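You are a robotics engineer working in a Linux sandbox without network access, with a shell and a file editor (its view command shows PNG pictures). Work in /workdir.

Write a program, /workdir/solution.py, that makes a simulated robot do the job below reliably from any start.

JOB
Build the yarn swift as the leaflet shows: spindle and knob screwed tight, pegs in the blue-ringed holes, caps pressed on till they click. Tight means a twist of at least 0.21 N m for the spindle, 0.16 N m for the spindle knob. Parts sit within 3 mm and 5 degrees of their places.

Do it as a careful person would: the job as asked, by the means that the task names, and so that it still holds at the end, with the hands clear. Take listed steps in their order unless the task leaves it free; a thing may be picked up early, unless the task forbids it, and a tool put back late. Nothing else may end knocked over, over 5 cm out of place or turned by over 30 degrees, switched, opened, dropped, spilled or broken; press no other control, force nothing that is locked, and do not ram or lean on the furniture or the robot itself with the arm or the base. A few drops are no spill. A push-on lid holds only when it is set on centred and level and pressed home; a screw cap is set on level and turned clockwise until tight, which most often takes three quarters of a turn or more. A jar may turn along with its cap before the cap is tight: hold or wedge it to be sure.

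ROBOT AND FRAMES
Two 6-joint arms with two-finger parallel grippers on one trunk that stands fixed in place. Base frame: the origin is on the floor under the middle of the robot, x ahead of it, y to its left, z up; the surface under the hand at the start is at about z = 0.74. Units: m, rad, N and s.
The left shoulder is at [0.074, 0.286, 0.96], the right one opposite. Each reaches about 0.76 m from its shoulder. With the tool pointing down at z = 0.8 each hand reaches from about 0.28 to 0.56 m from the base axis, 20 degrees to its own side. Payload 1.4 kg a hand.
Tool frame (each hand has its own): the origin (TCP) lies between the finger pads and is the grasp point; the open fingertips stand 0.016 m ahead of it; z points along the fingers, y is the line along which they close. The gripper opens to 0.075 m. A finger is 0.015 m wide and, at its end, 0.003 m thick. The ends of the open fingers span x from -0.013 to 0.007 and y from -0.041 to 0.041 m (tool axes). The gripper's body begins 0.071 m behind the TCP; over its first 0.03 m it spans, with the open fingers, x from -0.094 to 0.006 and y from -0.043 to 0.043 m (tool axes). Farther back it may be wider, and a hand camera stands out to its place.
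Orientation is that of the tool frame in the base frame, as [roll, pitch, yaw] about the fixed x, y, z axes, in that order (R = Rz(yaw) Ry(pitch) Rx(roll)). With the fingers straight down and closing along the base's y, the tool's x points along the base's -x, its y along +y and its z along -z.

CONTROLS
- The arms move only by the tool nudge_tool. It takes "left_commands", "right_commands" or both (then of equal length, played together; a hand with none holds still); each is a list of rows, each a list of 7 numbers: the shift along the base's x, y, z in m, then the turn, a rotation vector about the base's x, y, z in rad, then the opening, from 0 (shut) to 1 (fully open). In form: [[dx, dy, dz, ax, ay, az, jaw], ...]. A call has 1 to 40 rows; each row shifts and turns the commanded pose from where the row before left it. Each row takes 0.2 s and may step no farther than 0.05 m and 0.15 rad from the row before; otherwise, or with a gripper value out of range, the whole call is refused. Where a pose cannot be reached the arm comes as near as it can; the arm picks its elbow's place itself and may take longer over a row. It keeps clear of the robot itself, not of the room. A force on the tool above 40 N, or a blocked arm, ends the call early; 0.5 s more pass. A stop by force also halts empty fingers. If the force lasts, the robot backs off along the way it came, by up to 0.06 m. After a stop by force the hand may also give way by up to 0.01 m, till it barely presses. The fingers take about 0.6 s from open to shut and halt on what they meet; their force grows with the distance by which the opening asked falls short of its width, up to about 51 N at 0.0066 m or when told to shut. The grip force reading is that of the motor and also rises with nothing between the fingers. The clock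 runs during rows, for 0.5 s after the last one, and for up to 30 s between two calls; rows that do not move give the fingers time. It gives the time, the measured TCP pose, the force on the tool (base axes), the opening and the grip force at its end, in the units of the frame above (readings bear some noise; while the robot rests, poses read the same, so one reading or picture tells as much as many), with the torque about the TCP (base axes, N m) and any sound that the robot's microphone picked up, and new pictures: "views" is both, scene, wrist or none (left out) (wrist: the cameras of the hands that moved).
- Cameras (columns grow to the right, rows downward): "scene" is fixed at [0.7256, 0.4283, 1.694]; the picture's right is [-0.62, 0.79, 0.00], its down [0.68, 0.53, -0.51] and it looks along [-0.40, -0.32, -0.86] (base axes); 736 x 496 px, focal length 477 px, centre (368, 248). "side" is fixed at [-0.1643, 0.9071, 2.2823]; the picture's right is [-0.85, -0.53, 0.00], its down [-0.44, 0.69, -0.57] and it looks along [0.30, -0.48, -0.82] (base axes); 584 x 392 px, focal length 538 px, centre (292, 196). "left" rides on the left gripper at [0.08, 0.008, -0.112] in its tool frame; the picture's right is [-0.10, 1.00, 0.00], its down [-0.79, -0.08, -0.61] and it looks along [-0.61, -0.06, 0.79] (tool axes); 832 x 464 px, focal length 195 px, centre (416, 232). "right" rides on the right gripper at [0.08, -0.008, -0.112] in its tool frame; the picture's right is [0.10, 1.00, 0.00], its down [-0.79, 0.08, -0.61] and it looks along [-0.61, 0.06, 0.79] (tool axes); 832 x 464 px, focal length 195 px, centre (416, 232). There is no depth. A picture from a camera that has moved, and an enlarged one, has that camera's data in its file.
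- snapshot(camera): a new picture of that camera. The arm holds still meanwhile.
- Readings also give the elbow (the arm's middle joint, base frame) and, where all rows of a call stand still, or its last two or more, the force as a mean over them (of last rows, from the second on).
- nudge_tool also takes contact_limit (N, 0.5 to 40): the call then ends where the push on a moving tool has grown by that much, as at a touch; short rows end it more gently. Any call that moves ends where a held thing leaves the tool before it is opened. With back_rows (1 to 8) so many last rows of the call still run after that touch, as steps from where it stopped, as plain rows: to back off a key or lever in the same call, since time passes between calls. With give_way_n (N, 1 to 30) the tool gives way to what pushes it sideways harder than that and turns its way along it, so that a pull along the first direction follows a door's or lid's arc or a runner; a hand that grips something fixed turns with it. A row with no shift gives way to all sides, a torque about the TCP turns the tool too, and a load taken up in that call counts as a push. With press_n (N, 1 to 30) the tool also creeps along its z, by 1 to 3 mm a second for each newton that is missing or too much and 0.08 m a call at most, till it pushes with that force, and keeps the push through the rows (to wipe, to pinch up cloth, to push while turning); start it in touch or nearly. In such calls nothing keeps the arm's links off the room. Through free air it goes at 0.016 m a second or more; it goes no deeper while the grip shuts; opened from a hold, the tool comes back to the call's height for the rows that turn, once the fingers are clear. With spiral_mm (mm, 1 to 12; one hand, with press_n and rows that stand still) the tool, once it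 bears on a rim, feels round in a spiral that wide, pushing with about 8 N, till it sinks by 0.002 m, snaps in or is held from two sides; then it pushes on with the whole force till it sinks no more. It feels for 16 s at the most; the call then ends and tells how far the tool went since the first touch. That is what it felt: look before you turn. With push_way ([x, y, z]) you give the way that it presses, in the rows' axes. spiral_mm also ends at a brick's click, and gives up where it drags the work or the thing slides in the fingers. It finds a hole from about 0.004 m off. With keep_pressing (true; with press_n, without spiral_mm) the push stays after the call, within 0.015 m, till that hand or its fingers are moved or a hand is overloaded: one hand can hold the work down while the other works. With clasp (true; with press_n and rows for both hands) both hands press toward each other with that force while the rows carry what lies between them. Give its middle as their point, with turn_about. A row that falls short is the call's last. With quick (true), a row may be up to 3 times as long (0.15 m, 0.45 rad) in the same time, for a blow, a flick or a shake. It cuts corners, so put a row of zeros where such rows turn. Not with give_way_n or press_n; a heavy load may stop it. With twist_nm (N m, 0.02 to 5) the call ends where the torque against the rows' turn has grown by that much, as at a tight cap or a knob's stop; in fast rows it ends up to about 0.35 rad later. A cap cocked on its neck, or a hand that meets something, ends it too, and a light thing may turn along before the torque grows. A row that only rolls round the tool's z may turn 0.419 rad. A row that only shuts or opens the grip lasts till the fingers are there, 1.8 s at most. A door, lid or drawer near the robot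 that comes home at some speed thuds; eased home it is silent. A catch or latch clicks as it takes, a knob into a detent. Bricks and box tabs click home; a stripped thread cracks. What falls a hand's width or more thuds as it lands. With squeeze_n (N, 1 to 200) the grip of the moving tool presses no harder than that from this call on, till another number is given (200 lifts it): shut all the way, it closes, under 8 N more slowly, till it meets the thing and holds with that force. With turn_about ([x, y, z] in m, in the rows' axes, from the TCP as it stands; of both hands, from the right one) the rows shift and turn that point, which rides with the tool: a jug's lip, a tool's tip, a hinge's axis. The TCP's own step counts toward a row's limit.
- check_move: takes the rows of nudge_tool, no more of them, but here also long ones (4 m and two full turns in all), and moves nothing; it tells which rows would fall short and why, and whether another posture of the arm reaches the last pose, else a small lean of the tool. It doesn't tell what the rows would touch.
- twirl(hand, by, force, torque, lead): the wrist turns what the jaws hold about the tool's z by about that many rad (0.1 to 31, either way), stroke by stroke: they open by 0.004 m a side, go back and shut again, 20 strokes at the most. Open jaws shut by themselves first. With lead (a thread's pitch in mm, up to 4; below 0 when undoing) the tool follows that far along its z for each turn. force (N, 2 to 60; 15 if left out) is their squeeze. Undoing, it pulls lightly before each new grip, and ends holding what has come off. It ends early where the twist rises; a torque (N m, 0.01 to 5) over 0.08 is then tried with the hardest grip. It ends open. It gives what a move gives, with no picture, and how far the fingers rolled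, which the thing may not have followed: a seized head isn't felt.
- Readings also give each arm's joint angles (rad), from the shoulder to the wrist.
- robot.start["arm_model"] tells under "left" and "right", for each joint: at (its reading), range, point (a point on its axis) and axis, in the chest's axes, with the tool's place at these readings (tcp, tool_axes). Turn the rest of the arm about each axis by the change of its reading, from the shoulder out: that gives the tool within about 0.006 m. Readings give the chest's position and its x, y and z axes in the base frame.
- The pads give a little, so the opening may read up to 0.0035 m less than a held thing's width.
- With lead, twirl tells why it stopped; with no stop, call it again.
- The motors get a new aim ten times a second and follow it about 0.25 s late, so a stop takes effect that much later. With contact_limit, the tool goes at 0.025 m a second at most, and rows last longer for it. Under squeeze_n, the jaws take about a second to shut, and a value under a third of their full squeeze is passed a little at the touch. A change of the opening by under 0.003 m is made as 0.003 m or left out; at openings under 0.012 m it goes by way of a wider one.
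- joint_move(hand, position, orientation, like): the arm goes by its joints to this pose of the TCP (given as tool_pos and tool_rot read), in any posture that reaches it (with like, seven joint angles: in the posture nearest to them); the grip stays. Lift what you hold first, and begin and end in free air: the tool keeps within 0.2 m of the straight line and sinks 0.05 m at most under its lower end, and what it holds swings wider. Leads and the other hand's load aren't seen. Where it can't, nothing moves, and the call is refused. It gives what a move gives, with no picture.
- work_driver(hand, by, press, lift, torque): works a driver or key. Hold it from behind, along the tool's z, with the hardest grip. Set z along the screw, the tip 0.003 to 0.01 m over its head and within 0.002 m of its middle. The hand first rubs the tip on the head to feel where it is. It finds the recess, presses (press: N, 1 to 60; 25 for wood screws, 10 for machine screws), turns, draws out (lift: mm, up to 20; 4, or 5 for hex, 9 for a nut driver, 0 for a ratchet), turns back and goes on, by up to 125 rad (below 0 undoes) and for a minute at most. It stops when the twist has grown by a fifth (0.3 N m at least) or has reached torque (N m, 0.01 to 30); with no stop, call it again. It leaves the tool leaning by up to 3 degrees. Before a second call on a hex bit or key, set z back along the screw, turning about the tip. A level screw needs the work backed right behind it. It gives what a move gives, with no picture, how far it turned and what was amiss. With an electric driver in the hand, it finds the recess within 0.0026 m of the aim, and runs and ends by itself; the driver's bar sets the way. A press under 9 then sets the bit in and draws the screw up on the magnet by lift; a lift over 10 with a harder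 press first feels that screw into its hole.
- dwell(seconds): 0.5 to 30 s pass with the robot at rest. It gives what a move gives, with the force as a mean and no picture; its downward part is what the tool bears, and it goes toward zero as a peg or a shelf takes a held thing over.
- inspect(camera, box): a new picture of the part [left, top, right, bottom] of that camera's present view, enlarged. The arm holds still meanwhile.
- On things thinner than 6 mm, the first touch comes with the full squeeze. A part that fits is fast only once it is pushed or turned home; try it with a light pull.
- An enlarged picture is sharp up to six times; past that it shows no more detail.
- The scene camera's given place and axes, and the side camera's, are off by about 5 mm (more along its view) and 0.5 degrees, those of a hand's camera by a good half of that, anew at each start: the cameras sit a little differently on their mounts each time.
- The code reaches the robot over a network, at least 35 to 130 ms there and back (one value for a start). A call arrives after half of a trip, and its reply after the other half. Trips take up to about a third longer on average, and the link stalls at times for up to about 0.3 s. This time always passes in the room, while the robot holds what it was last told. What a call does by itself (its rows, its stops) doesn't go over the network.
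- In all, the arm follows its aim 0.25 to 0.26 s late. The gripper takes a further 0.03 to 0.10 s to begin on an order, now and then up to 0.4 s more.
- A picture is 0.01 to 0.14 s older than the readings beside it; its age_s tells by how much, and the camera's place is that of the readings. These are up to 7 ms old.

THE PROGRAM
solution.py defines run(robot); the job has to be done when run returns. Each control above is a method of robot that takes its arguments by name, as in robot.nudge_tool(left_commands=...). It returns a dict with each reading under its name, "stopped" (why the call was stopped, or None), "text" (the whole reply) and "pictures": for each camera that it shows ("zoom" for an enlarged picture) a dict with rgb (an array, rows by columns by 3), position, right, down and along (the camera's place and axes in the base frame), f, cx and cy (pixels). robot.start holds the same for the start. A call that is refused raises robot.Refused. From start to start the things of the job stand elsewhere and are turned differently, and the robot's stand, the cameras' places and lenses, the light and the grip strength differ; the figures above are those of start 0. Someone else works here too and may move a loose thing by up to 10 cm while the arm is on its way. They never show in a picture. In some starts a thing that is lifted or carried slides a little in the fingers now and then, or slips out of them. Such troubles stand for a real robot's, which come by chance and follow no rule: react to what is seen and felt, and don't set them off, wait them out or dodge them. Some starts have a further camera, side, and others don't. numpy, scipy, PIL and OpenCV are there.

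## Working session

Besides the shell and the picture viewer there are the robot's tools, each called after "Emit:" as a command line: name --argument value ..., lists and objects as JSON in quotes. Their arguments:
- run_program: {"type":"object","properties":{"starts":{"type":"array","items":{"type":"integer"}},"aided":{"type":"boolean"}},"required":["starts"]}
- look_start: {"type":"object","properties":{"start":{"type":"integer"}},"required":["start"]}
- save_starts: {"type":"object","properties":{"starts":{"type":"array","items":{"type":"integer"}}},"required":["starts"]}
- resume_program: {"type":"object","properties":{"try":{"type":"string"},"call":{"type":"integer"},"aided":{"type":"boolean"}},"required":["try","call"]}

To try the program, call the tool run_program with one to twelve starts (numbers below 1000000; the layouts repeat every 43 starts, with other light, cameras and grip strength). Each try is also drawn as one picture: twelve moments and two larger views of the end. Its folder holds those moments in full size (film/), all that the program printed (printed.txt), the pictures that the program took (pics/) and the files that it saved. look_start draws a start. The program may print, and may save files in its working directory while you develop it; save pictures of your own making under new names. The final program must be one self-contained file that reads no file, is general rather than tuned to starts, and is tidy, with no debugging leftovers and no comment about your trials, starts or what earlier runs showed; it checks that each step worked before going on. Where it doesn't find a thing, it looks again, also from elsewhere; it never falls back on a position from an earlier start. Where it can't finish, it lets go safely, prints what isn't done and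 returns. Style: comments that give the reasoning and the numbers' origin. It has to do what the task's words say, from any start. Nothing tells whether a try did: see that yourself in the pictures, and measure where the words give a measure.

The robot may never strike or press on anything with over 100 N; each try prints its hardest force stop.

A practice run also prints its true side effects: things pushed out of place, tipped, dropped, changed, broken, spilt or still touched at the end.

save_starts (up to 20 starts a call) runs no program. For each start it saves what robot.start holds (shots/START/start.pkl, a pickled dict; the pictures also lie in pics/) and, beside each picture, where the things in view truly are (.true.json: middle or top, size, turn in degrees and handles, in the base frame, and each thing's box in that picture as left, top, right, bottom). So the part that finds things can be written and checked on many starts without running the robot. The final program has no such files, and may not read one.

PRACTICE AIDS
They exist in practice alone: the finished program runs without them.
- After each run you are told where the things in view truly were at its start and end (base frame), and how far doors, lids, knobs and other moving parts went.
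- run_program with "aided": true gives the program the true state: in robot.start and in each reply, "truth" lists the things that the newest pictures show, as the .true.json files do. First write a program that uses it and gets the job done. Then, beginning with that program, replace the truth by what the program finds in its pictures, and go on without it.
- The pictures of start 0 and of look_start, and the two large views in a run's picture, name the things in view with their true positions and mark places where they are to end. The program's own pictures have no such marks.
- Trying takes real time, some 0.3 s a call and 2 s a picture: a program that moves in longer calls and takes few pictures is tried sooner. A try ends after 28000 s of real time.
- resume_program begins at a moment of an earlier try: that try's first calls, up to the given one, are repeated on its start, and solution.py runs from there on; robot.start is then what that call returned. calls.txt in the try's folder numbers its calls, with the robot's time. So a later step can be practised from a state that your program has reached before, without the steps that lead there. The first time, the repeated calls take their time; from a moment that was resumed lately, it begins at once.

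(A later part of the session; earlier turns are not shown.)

View /tmp/m.png

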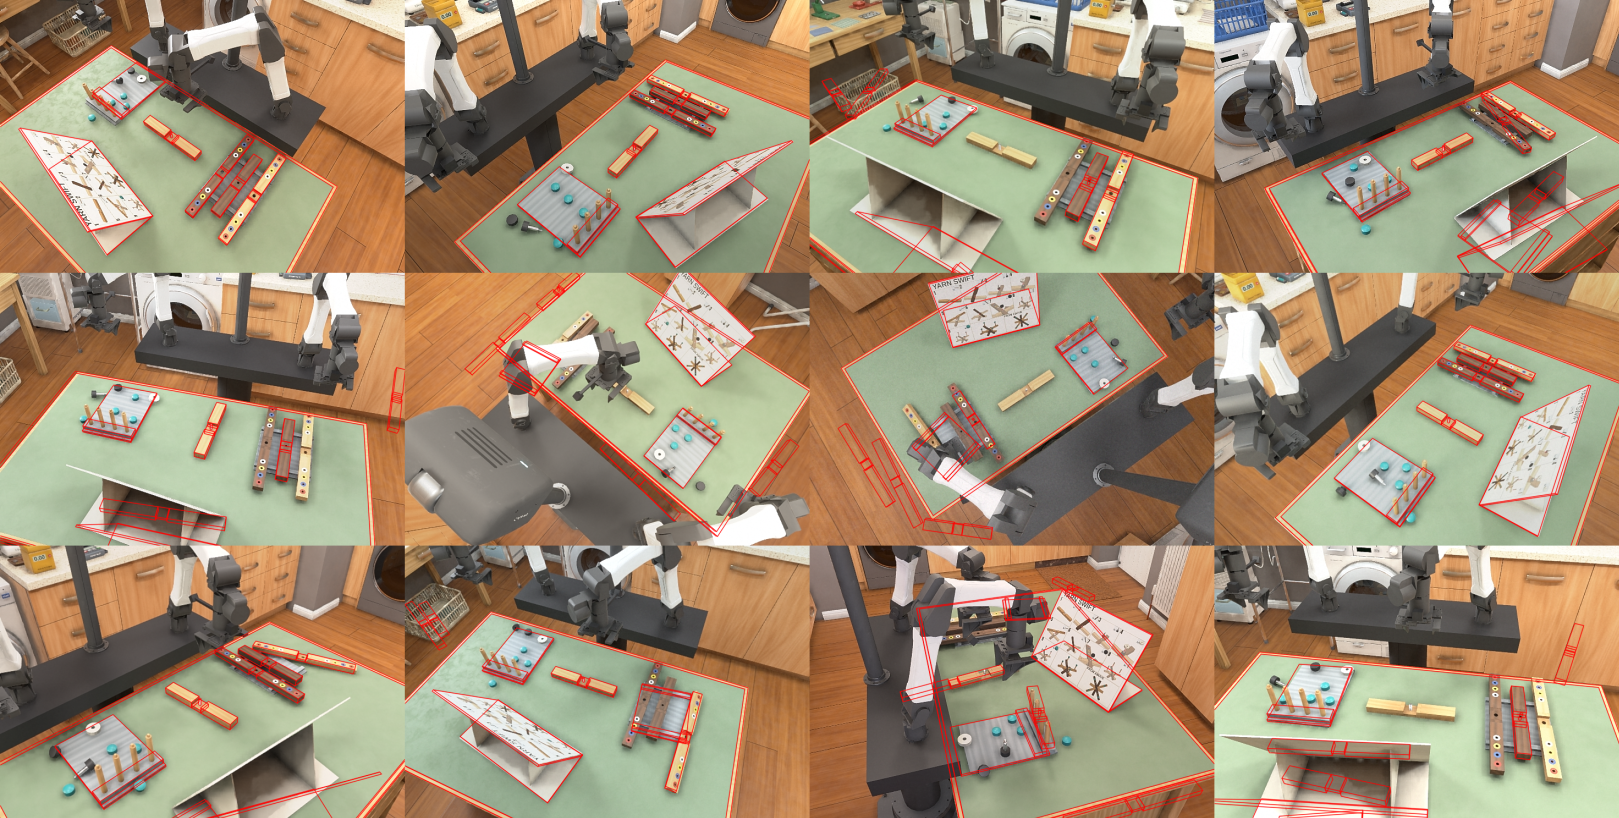

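```bash
cd /workdir; ls -la . src dev; wc -l src/*.py dev/*.py
```

```text
.:
total 40
drwxr-xr-x  8 agent agent 4096 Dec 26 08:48 .
drwxr-xr-x 22 root  root  4096 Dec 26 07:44 ..
drwxr-xr-x  3 agent agent 4096 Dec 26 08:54 dev
drwxr-xr-x  2 agent agent 4096 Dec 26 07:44 pics
drwxr-xr-x 26 agent agent 4096 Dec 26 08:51 runs
drwxr-xr-x 22 agent agent 4096 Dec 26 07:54 shots
-rw-r--r--  1 agent agent 1015 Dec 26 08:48 solution.py
drwxr-xr-x  2 agent agent 4096 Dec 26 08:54 src
drwxr-xr-x  3 agent agent 4096 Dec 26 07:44 start0

dev:
total 36
drwxr-xr-x 3 agent agent 4096 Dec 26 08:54 .
drwxr-xr-x 8 agent agent 4096 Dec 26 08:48 ..
drwxr-xr-x 2 agent agent 4096 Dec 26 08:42 __pycache__
-rw-r--r-- 1 agent agent 2484 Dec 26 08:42 ex.py
-rw-r--r-- 1 agent agent 2754 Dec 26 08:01 k0.py
-rw-r--r-- 1 agent agent 3510 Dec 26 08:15 lib.py
-rw-r--r-- 1 agent agent 1723 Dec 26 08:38 mock.py
-rw-r--r-- 1 agent agent  625 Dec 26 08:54 replay.py
-rw-r--r-- 1 agent agent 1639 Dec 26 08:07 util.py

src:
total 68
drwxr-xr-x 2 agent agent  4096 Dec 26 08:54 .
drwxr-xr-x 8 agent agent  4096 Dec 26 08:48 ..
-rw-r--r-- 1 agent agent  1938 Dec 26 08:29 a_geometry.py
-rw-r--r-- 1 agent agent  8107 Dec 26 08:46 b_shapes.py
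-rw-r--r-- 1 agent agent 13718 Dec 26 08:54 c_vision.py
-rw-r--r-- 1 agent agent  2075 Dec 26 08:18 d_kinematics.py
-rw-r--r-- 1 agent agent  7898 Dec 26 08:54 e_arm.py
-rw-r--r-- 1 agent agent  4754 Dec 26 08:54 f_search.py
-rw-r--r-- 1 agent agent  5381 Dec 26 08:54 g_bench.py
-rw-r--r-- 1 agent agent  1501 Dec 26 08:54 h_survey.py
   90 src/a_geometry.py
  140 src/b_shapes.py
  265 src/c_vision.py
   45 src/d_kinematics.py
  155 src/e_arm.py
   79 src/f_search.py
  104 src/g_bench.py
   31 src/h_survey.py
   46 dev/ex.py
   58 dev/k0.py
   59 dev/lib.py
   30 dev/mock.py
   15 dev/replay.py
   34 dev/util.py
 1151 total
```

```bash
cd /workdir; cat src/a_geometry.py src/b_shapes.py
```

```text
import functools
import itertools

import cv2
import numpy as np
from scipy.spatial import ConvexHull
from scipy.spatial.transform import Rotation

MM = 0.001
DEG = np.pi / 180
X, Y, Z = np.eye(3)


class Trouble(Exception):
    """A step can't be done."""


# ---------------------------------------------------------------- poses (4 x 4 matrices)

def rot(vector):
    return cv2.Rodrigues(np.asarray(vector, float))[0]


def rotvec(R):
    return Rotation.from_matrix(R).as_rotvec()


def unit(v):
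    return v / (np.linalg.norm(v, axis=-1, keepdims=True) + 1e-12)


def norm(v):
    return float(np.linalg.norm(v))


def angle(a, b):
    return float(np.arccos(np.clip(unit(a) @ unit(b), -1, 1)))


def wrap(a, period=2 * np.pi):
    return (a + period / 2) % period - period / 2


def swing(a, b):
    """The smallest turn that takes direction a to direction b."""
    return rot(unit(np.cross(a, b)) * angle(a, b))


def pose(p=(0, 0, 0), R=np.eye(3)):
    T = np.eye(4)
    T[:3, :3], T[:3, 3] = R, p
    return T


def flat(p, yaw=0.0):
    return pose(p, rot(Z * yaw))


def yaw_of(T):
    return float(np.arctan2(T[1, 0], T[0, 0]))


def inv(T):
    return pose(-T[:3, :3].T @ T[:3, 3], T[:3, :3].T)


def apply(T, points):
    return np.asarray(points) @ T[:3, :3].T + T[:3, 3]


def shifted(T, shift):
    return pose(T[:3, 3] + shift, T[:3, :3])


def turned(T, R, about):
    return pose(about + R @ (T[:3, 3] - about), R @ T[:3, :3])


def stepped(T, step):
    """T after a step: a shift, then a turn about T's origin, both in the outer frame's axes."""
    return pose(T[:3, 3] + step[:3], rot(step[3:]) @ T[:3, :3])


def step_between(A, B):
    return np.r_[B[:3, 3] - A[:3, 3], rotvec(B[:3, :3] @ A[:3, :3].T)]


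def spread(xy, z, tilt, yaw):
    """A pose's covariance from its standard deviations in mm and degrees."""
    return np.diag(np.array([xy * MM, xy * MM, z * MM, tilt * DEG, tilt * DEG, yaw * DEG]) ** 2)


# ---------------------------------------------------------------- shapes
# All sizes are in mm and were measured in enlarged pictures of the parts.

# Each colour as log brightness against the table's mat, log(red / green) and log(green / blue).
COLOURS = {
    "mat": (0.0, -0.09, 0.2), "pale": (0.05, 0.16, 0.34), "dark": (-0.45, 0.22, 0.21),
    "grey": (0.05, -0.02, 0.02), "black": (-0.8, 0.01, 0.03), "steel": (0.1, 0.01, 0.03),
    "white": (0.33, 0.01, 0.03), "teal": (-0.1, -0.62, 0.01), "hole": (-1.3, 0.2, 0.2),
    "red": (-0.2, 0.53, 0.12), "blue": (-0.04, -0.15, -0.23), "yellow": (0.13, 0.03, 0.44),
    "paper": (0.25, 0.04, 0.09),
}
COLOUR = {name: i for i, name in enumerate(COLOURS)}
PALETTE = np.array(list(COLOURS.values()))


class Solid:
    """A convex piece of one colour: its faces as planes, its edges with the faces that meet there."""

    def __init__(self, corners, colour):
        self.corners = np.asarray(corners, float) * MM
        self.colour = COLOUR.get(colour, -1)
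        hull = ConvexHull(self.corners)
        _, first, face = np.unique(hull.equations.round(6) + 0.0, axis=0, return_index=True, return_inverse=True)
        self.planes = hull.equations[first]
        edges = [(*np.delete(triangle, k), face[i], face[j])
                 for i, triangle in enumerate(hull.simplices)
                 for k, j in enumerate(hull.neighbors[i]) if i < j and face[i] != face[j]]
        a, b, self.face_a, self.face_b = np.array(edges).T
        self.starts, self.ends = self.corners[a], self.corners[b]
        self.sharp = np.sum(self.planes[self.face_a, :3] * self.planes[self.face_b, :3], 1) < np.cos(50 * DEG)
        self.middle = (self.corners.min(0) + self.corners.max(0)) / 2
        self.radius = np.linalg.norm(self.corners - self.middle, axis=1).max()

    def height(self, points):
        """How far the points lie outside each face's plane."""
        return points @ self.planes[:, :3].T + self.planes[:, 3]

    def hit(self, eye, rays):
        """How far along each unit ray the solid begins (inf for a miss), and on which face."""
        rate = rays @ self.planes[:, :3].T
        t = -self.height(eye) / np.where(np.abs(rate) < 1e-9, 1e-9, rate)
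        entry = np.where(rate < 0, t, -np.inf)
        near = entry.max(1)
        met = (near > 0) & (near < np.where(rate >= 0, t, np.inf).min(1))
        return np.where(met, near, np.inf), entry.argmax(1)


def box(xs, ys, zs, colour):
    return Solid(list(itertools.product(xs, ys, zs)), colour)


def lathe(profile, colour, sides=32):
    """A turned piece about z from its (radius, height) profile."""
    turn = np.arange(sides) * 2 * np.pi / sides
    return Solid([(r * np.cos(a), r * np.sin(a), z) for r, z in profile for a in turn], colour)


def rod(radius, z0, z1, colour, sides=32):
    return lathe([(radius, z0), (radius, z1)], colour, sides)


class Shape:
    """Solids, and circles on them: (x, z, radius, +1 if seen from above else -1, inner, outer colour)."""

    def __init__(self, solids, circles=(), is_round=False, weight=0.0):
        self.solids, self.circles, self.is_round, self.weight = solids, circles, is_round, weight
        self.corners = np.vstack([solid.corners for solid in solids])
        self.low, self.high = self.corners.min(0), self.corners.max(0)
        self.middle = (self.low + self.high) / 2
        self.radius = np.linalg.norm(self.corners - self.middle, axis=1).max()

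    def points(self):
        """Points on the edges, some 6 mm apart, to test for contact with."""
        points = np.vstack([np.linspace(a, b, int(norm(b - a) / 0.006) + 2)
                            for solid in self.solids for a, b in zip(solid.starts, solid.ends)])
        points = np.vstack([self.corners, points])
        return points[np.unique(np.round(points / 0.004), axis=0, return_index=True)[1]]

    def filling(self):
        """Points spread evenly through the shape, and their colours."""
        points = np.random.default_rng(0).uniform(self.low, self.high, (20000, 3))
        inside = np.array([solid.height(points).max(1) < 0 for solid in self.solids])
        chosen = np.flatnonzero(inside.any(0))[:int(np.clip(self.radius / MM * 2, 100, 1500))]
        return points[chosen], np.array([solid.colour for solid in self.solids])[inside.argmax(0)[chosen]]

    def gap(self, points, enough):
        """The least distance of the points from the shape, up to enough; a little short beside its edges."""
        points = points[np.all((points > self.low - enough) & (points < self.high + enough), 1)]
        return min([enough] + [solid.height(points).max(1).min() for solid in self.solids if len(points)])


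def lapped_bar(length, width, height, colour, notch_up, hole=0.0, rings=False, extra=()):
    """A bar along x, its origin under its middle. The half-lap notch has 0.4 mm of play a side."""
    ys, notch = (-width / 2, width / 2), width / 2 + 0.4
    web = (0, height / 2) if notch_up else (height / 2, height)
    solids = [box((-length / 2, -notch), ys, (0, height), colour), box((notch, length / 2), ys, (0, height), colour),
              box((-notch, notch), ys, web, colour), *extra]
    circles = [(0, web[1], hole, 1, "hole", colour)] if hole else []
    if rings:
        for side, (x, ring) in itertools.product((-1, 1), ((90, "white"), (120, "yellow"), (150, "blue"), (180, "red"))):
            circles += [(side * x, height, 9.6, 1, ring, colour), (side * x, height, 4.4, 1, "hole", ring)]
    return Shape(solids, circles, weight=1.5)


PALE_FOOT = lapped_bar(280, 40, 24, "pale", True, extra=[rod(3.8, 12, 38, "steel", 16)])
DARK_FOOT = lapped_bar(280, 40, 24, "dark", False, hole=4.6)
PALE_ARM = lapped_bar(400, 36, 20, "pale", True, hole=6.6, rings=True)
DARK_ARM = lapped_bar(400, 36, 20, "dark", False, hole=6.6, rings=True)
SPINDLE = Shape([rod(15.7, 0, 18, "black"), rod(6, 18, 51, "steel", 24), rod(3.8, 51, 63, "steel", 16)], is_round=True)
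BUSH = Shape([rod(22, 0, 12, "white", 48)], [(0, 12, 6.4, 1, "grey", "white")], is_round=True)
KNOB = Shape([rod(10, 0, 10, "black"), rod(17.6, 10, 22, "black")], is_round=True)
PEG = Shape([rod(4, 0, 14, "pale", 16), rod(8, 14, 109, "pale", 24), rod(4, 109, 117, "pale", 16)], is_round=True)
CAP = Shape([lathe([(15, 0), (15, 14), (11, 17.5), (5, 19.6)], "teal")], is_round=True)
RACK = Shape([box((-140, 140), (-100, 100), (0, 8), "grey"), box((90, 130), (-100, 100), (8, 24), "grey")])
REST = Shape([box((-110, 110), (-100, 100), (0, 6), "grey"), box((-98, -82), (-100, 100), (6, 16), "grey"),
              box((82, 98), (-100, 100), (6, 16), "grey")])
TABLE = Shape([box((-386, 386), (-626, 626), (-20, 0), "mat"), box((-398, 398), (-638, 638), (-20, -0.3), "pale")])
LEAFLET = Shape([Solid([(x + back, y, z) for x, z in ((0, 0), (150, 262)) for back in (0, 5) for y in (-210, 210)], "paper"),
                 box((0, 190), (-210, 210), (0, 4), "paper")])


@functools.cache
def hand_shape(opening_mm):
    """Fingers, body and camera in the tool frame. A finger is a wedge: (z, back x, front x, thickness)."""
    cuts = ((14.5, -6, 5, 3), (-13, -26, 6, 7.5), (-45, -46, 7, 23), (-72, -90, 8, 24))
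    solids = [Solid([(x, side * (opening_mm / 2 + y), z) for z, back, front, thick in pair
                     for x in (back, front) for y in (0, thick)], "black")
              for side in (-1, 1) for pair in zip(cuts, cuts[1:])]
    return Shape(solids + [box((-94, 7), (-46, 46), (-90, -66), "black"), box((-77, -11), (-33, 33), (-200, -90), None),
                           box((66, 94), (-21, 21), (-128, -100), None), box((-11, 80), (-15, 15), (-160, -115), None)])


# The arm's links and the robot's stand, a little larger than they look; check_move gave the stand's extent.
LINK_SHAPES = [Shape([rod(radius, -30, length + 30, None, 8)]) for radius, length in ((45, 264), (52, 252), (55, 74))]
STAND = Shape([box((-150, 168), (-460, 460), (-190, -103), None), box((-60, 50), (-60, 60), (-103, 500), None),
               *(box((10, 110), (y - 50, y + 50), (-103, 40), None) for y in (-300, 300))])
```

```bash
cd /workdir; cat src/c_vision.py src/d_kinematics.py
```

```text
# ---------------------------------------------------------------- pictures and model fitting

class Body:
    """A rigid thing: its pose in its parent's frame (the base frame if there is none), and how sure that is."""

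    def __init__(self, name, shape=None, T=None, parent=None, cov=None):
        self.name, self.shape, self.parent = name, shape, parent
        self.local = np.eye(4) if T is None else T
        self.cov = cov

    @property
    def T(self):
        return self.local if self.parent is None else self.parent.T @ self.local

    @property
    def p(self):
        return self.T[:3, 3]

    @property
    def axis(self):
        return self.T[:3, 2]

    @property
    def middle(self):
        return apply(self.T, self.shape.middle)

    def put(self, T, cov=None):
        self.local = T if self.parent is None else inv(self.parent.T) @ T
        self.cov = self.cov if cov is None else cov

    def attach(self, parent, cov=None):
        T, self.parent = self.T, parent
        self.put(T, cov)

    def rides_on(self, other):
        return self is other or (self.parent is not None and self.parent.rides_on(other))


class Picture:
    """A picture, the body of its camera (x right, y down, z along the view) and the robot's bodies in its way."""

    def __init__(self, data, camera, robot):
        self.rgb = np.asarray(data["rgb"], np.float32)
        self.camera, self.robot = camera, robot
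        self.f, self.centre = data["f"], np.array([data["cx"], data["cy"]])
        self.size = np.array(self.rgb.shape[1::-1])

    def keep(self):
        """Part the picture from its camera, so that it stays good when the hand moves on."""
        old = self.camera
        self.camera = Body("still", T=old.T, cov=old.cov)
        self.robot = [Body(body.name, body.shape, body.local, body.parent and self.camera) for body in self.robot]
        return self

    def project(self, points):
        seen = apply(inv(self.camera.T), points)
        return self.centre + self.f * seen[..., :2] / np.maximum(seen[..., 2:], 1e-4)

    def rays(self, pixels):
        ahead = (np.asarray(pixels, float) - self.centre) / self.f
        return unit(np.concatenate([ahead, np.ones_like(ahead[..., :1])], -1)) @ self.camera.T[:3, :3].T

    def on_plane(self, pixels, z):
        rays, eye = self.rays(pixels), self.camera.p
        return eye + rays * (z - eye[2]) / np.minimum(rays[..., 2:], -1e-3)

    def holds(self, pixels, margin=2):
        return np.all((pixels > margin) & (pixels < self.size - margin), -1)

    def sample(self, pixels):
        grid = (pixels - 0.5).astype(np.float32)
        return cv2.remap(self.rgb, grid[..., 0], grid[..., 1], cv2.INTER_LINEAR, borderMode=cv2.BORDER_REPLICATE)


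def tones_of(rgb):
    """Colours as in COLOURS. The 10 added levels keep dark grain from counting."""
    r, g, b = np.moveaxis(np.log(rgb + 10), -1, 0)
    return np.stack([(r + g + b) / 3, r - g, g - b], -1)


def camera_pose(data):
    axes = np.array([data["right"], data["down"], data["along"]]).T
    return pose(data["position"], Rotation.from_matrix(axes).as_matrix())


def trace(bodies, eye, rays):
    """What each ray meets first: distance, body and solid (by index), colour (each -1 for none), face normal."""
    distance, normal = np.full(len(rays), np.inf), np.zeros((len(rays), 3))
    owner, piece, colour = np.full((3, len(rays)), -1)
    for index, body in enumerate(bodies):
        T = body.T
        start, ways = apply(inv(T), eye), rays @ T[:3, :3]
        for number, solid in enumerate(body.shape.solids):
            to = solid.middle - start
            near = np.flatnonzero((to @ to - np.maximum(ways @ to, 0) ** 2 < solid.radius ** 2)
                                  | (to @ to < solid.radius ** 2))
            if len(near):
                t, face = solid.hit(start, ways[near])
                first = t < distance[near]
                near = near[first]
                distance[near], owner[near], piece[near], colour[near] = t[first], index, number, solid.colour
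                normal[near] = solid.planes[face[first], :3] @ T[:3, :3].T
    return distance, owner, piece, colour, normal


def edge_points(shape, eye, spacing):
    """Points along the edges that face an eye: place, direction, and (solid, -1, -1) or a circle's (-1, colours)."""
    points, ways, kinds = [], [], []
    for number, solid in enumerate(shape.solids):
        facing = solid.height(eye) > 0
        a, b = facing[solid.face_a], facing[solid.face_b]
        shown = np.flatnonzero((a != b) | (a & solid.sharp))
        if not len(shown):
            continue
        spans = solid.ends[shown] - solid.starts[shown]
        lengths = np.linalg.norm(spans, axis=1)
        ends = np.cumsum(lengths)
        at = np.arange(spacing / 2, ends[-1], spacing)
        edge = np.searchsorted(ends, at)
        points.append(solid.ends[shown][edge] - spans[edge] * ((ends[edge] - at) / lengths[edge])[:, None])
        ways.append(unit(spans[edge]))
        kinds.append(np.tile([number, -1, -1], (len(at), 1)))
    for x, z, radius, side, inner, outer in shape.circles:
        if (eye[2] - z * MM) * side > 0:
            turn = np.linspace(0, 2 * np.pi, max(8, int(2 * np.pi * radius * MM / spacing)), endpoint=False)
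            out = np.c_[np.cos(turn), np.sin(turn), 0 * turn]
            points.append((np.array([x, 0, z]) + radius * out) * MM)
            ways.append(np.cross(Z * side, out))
            kinds.append(np.tile([-1, COLOUR[inner], COLOUR[outer]], (len(turn), 1)))
    return np.vstack(points), np.vstack(ways), np.vstack(kinds)


class Edges:
    """The edges of one body that a picture should show, and where along their normals they are found."""

    def __init__(self, picture, body, bodies):
        self.picture, self.body = picture, body
        T, eye = body.T, picture.camera.p
        size = body.shape.radius
        spacing = max(3 * norm(body.middle - eye) / picture.f, size / 25 if size < 0.1 else size / 50)
        local, ways, kinds = edge_points(body.shape, apply(inv(T), eye), spacing)
        points = apply(T, local)
        pixels = picture.project(points)
        along = picture.project(points + 0.1 * MM * ways @ T[:3, :3].T) - pixels
        keep = picture.holds(pixels, 5) & ((points - eye) @ picture.camera.axis > 0.02)
        local, points, pixels, kinds = local[keep], points[keep], pixels[keep], kinds[keep]
        normals = unit(along[keep])[:, ::-1] * [-1, 1]
        distance = np.linalg.norm(points - eye, axis=1)
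        scale = picture.f / ((points - eye) @ picture.camera.axis)

        # A ray on either side of an edge tells what lies there, and whether something hides the edge.
        aside = normals * np.maximum(1.0, 0.5 * MM * scale)[:, None]
        both = trace(bodies + picture.robot, eye, picture.rays(np.vstack([pixels - aside, pixels + aside])))
        depth, owner, piece, colour, face = (np.stack(np.split(value, 2), 1) for value in both)
        own, circle = owner == bodies.index(body), kinds[:, 0] < 0
        itself = own & ((piece == kinds[:, :1]) | circle[:, None])
        beyond = depth - distance[:, None]
        hidden = (~itself & (beyond < -2 * MM)).any(1) | (circle & (beyond < -5 * MM).any(1))
        seamless = ((colour[:, 0] == colour[:, 1]) & (np.abs(beyond) < 5 * MM).all(1)
                    & (np.sum(face[:, 0] * face[:, 1], 1) > 0.8))
        keep = ~hidden & np.where(circle, own.all(1), itself.any(1) & ~seamless)
        colour = np.where(circle[:, None], kinds[:, 1:], colour)
        keep &= (colour >= 0).all(1)
        self.local, self.normals, self.colours, self.scale = local[keep], normals[keep], colour[keep], scale[keep]
        self.crease = self.colours[:, 0] == self.colours[:, 1]
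        self.found, self.weight = pixels[keep], np.zeros(keep.sum())

    def search(self, reach):
        """Take the best step between the two expected colours within reach (m) of each edge point."""
        if not len(self.local):
            return
        picture = self.picture
        pixels = picture.project(apply(self.body.T, self.local))
        limit = np.clip(reach * self.scale, 2.5, 60)
        stride = np.maximum(0.7, limit / 16)[:, None]
        offsets = np.arange(-22, 23) * stride
        line = pixels[:, None] + offsets[..., None] * self.normals[:, None]
        beside = self.normals[:, None, ::-1] * [-1, 1] * np.maximum(1.0, 0.3 * MM * self.scale)[:, None, None]
        tones = tones_of(np.mean([picture.sample(line + k * beside) for k in (-1, 0, 1)], 0))
        before = (tones[:, 1:-7] + tones[:, 2:-6]) / 2
        after = (tones[:, 6:-2] + tones[:, 7:-1]) / 2
        offsets = offsets[:, 4:-4]

        # Shade changes brightness much and hue little, so hue counts threefold.
        weights = np.array([1, 3, 3])
        step = (after - before) * weights
        slope = np.sum((tones[:, 5:-3] - tones[:, 3:-5]) * weights * unit(step), -1)
        expected = PALETTE[self.colours][:, None]
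        leeway = 0.06 + 0.3 * np.abs(expected[..., 1:])
        misfit = np.sum(((np.stack([before, after], 2)[..., 1:] - expected[..., 1:]) / leeway) ** 2, (2, 3))
        misfit += ((step[..., 0] - expected[..., 1, 0] + expected[..., 0, 0]) / 0.5) ** 2
        strength = np.linalg.norm(step, axis=-1)
        score = strength ** 2 / (strength ** 2 + 0.15 ** 2) / (1 + misfit / 6) ** 2
        peak = (slope >= np.roll(slope, 1, 1)) & (slope >= np.roll(slope, -1, 1)) & (slope > 0.04)
        score *= peak & (np.abs(offsets) <= limit[:, None]) & picture.holds(line[:, 4:-4], 3)
        best = np.argmax(score * np.sqrt(np.minimum(slope, 0.6).clip(0)) * np.exp(-0.7 * (offsets / limit[:, None]) ** 2), 1)
        best = best.clip(1, offsets.shape[1] - 2)
        rows = np.arange(len(best))
        low, top, high = (slope[rows, best + k] for k in (-1, 0, 1))
        between = np.clip(0.5 * (low - high) / np.minimum(low - 2 * top + high, -1e-6), -0.5, 0.5)
        self.found = pixels + self.normals * (offsets[rows, best] + between * stride[:, 0])[:, None]
        self.weight = score[rows, best] * np.where(self.crease, 0.5, 1.0)

    def misses(self):
        """How far each edge lies from where it was found (m, across the view), and how that grows as it moves."""
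        picture = self.picture
        points = apply(self.body.T, self.local)
        camera = picture.camera.T
        seen = apply(inv(camera), points)
        pixels = picture.centre + picture.f * seen[:, :2] / seen[:, 2:]
        slant = -np.sum(self.normals * seen[:, :2], 1) / seen[:, 2]
        rate = np.c_[self.normals, slant] @ camera[:3, :3].T
        return points, np.sum((pixels - self.found) * self.normals, 1) / self.scale, rate

    def matched(self):
        """For each edge between two colours, whether it was found where the model has it."""
        tolerance = 0.5 * MM + 0.8 / self.scale
        return ((np.abs(self.misses()[1]) < tolerance) & (self.weight > 0.1))[~self.crease]


def fit(pictures, fitted, free, bodies, reaches):
    """Move the free bodies (parts, hands, cameras) till the fitted ones' edges lie on the pictures' edges.

    Each free body is held to its former pose by its covariance, which is then replaced by the new one.
    The search narrows through the given reaches (mm). Returns each fitted body's matched share and count.
    """
    former = [body.T if body.parent is None else body.local for body in free]
    priors = [np.linalg.inv(body.cov) for body in free]
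    for reach in reaches:
        seen = [Edges(picture, body, bodies) for picture in pictures for body in fitted]
        seen = [edges for edges in seen if len(edges.local)]
        for edges in seen:
            edges.search(reach * MM)
        for width in (0.6, 0.35, 0.25):
            H, g = np.zeros((6 * len(free),) * 2), np.zeros(6 * len(free))
            for edges in seen:
                points, miss, rate = edges.misses()
                # An edge is good to 0.3 px and 0.15 mm; beyond some 30 points of a body, errors are shared.
                noise = np.hypot(0.3 / edges.scale, 0.15 * MM)
                scatter = np.maximum(noise, 0.25 * reach * MM)
                weight = edges.weight / (1 + (miss / np.maximum(2 * noise, width * reach * MM)) ** 2) ** 2
                weight /= scatter ** 2 * max(1, len(miss) / 30)
                J = np.zeros((len(miss), 6 * len(free)))
                for i, body in enumerate(free):
                    sign = int(edges.body.rides_on(body)) - int(edges.picture.camera.rides_on(body))
                    if sign:
                        axes = np.eye(3) if body.parent is None else body.parent.T[:3, :3]
                        J[:, 6 * i:6 * i + 6] = sign * np.c_[rate @ axes, np.cross(points - body.p, rate) @ axes]
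                H += J.T @ (J * weight[:, None])
                g += J.T @ (weight * miss)
            for i, body in enumerate(free):
                block = slice(6 * i, 6 * i + 6)
                H[block, block] += priors[i]
                g[block] += priors[i] @ step_between(former[i], body.local)
                if body.shape is not None and body.shape.is_round:
                    H[6 * i + 3:6 * i + 6, 6 * i + 3:6 * i + 6] += 1e4 * np.outer(body.local[:3, 2], body.local[:3, 2])
            cov = np.linalg.inv(H)
            for body, step in zip(free, (-cov @ g).reshape(-1, 6)):
                body.local = stepped(body.local, step)
    for i, body in enumerate(free):
        body.cov = cov[6 * i:6 * i + 6, 6 * i:6 * i + 6]
    matches = {body: np.concatenate([edges.matched() for edges in seen if edges.body is body] + [[]]) for body in fitted}
    return {body: (match.mean() if len(match) else 0.0, len(match)) for body, match in matches.items()}


# ---------------------------------------------------------------- kinematics
# Lengths (m) and ranges are those of robot.start["arm_model"]. The joints, from the shoulder out:
# swing about z, three bends in the arm's plane, a sideways tilt, and the roll.

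SHOULDER = np.array([0.02, 0, 0])
LINKS = np.array([0.264, 0.2523, 0.074])
ELBOW_KINK = 0.2403
WRIST_TO_TCP = np.array([0.0443, 0, 0.1667])
LOWEST = np.array([-2.58, -1.535, 0.035, -1.535, -1.535, -2.059])
HIGHEST = np.array([2.58, 2.059, 3.054, 1.535, 1.535, 2.059])
DOWN = np.diag([-1.0, 1.0, -1.0])


def skeleton(q):
    """Shoulder, elbow, wrist bend and wrist, in the frame of the arm's foot."""
    leans = np.array([q[1], q[1] + q[2] - ELBOW_KINK, q[1] + q[2] + q[3]])
    links = LINKS[:, None] * np.c_[np.sin(leans), np.zeros(3), np.cos(leans)]
    return np.cumsum(np.vstack([SHOULDER, links]), 0) @ rot(Z * q[0]).T


def forward(q):
    R = rot(Z * q[0]) @ rot(Y * (q[1] + q[2] + q[3])) @ rot(X * q[4]) @ rot(Z * q[5])
    return pose(skeleton(q)[-1] + R @ WRIST_TO_TCP, R)


def inverse(T):
    """The elbow-up joint angles for a TCP pose; a pose too far away gives a straight arm."""
    wrist = T[:3, 3] - T[:3, :3] @ WRIST_TO_TCP
    heading = np.arctan2(wrist[1], wrist[0])
    M = rot(-Z * heading) @ T[:3, :3]
    pitch = np.arctan2(M[0, 2], M[2, 2]) % (2 * np.pi)
    out = np.hypot(*wrist[:2]) - SHOULDER[0] - LINKS[2] * np.sin(pitch)
    up = wrist[2] - LINKS[2] * np.cos(pitch)
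    bend = np.arccos(np.clip((out ** 2 + up ** 2 - LINKS[0] ** 2 - LINKS[1] ** 2) / (2 * LINKS[0] * LINKS[1]), -1, 1))
    lean = np.arctan2(out, up) - np.arctan2(LINKS[1] * np.sin(bend), LINKS[0] + LINKS[1] * np.cos(bend))
    elbow = bend + ELBOW_KINK
    return np.array([heading, lean, elbow, pitch - lean - elbow, -np.arcsin(np.clip(M[1, 2], -1, 1)),
                     np.arctan2(M[1, 0], M[1, 1])])


def slack(q):
    """How far (rad) the joints are from their limits and the elbow from straight, where it lifts badly."""
    return min((q - LOWEST).min(), (HIGHEST - q).min(), q[2] - ELBOW_KINK - 0.35)
```

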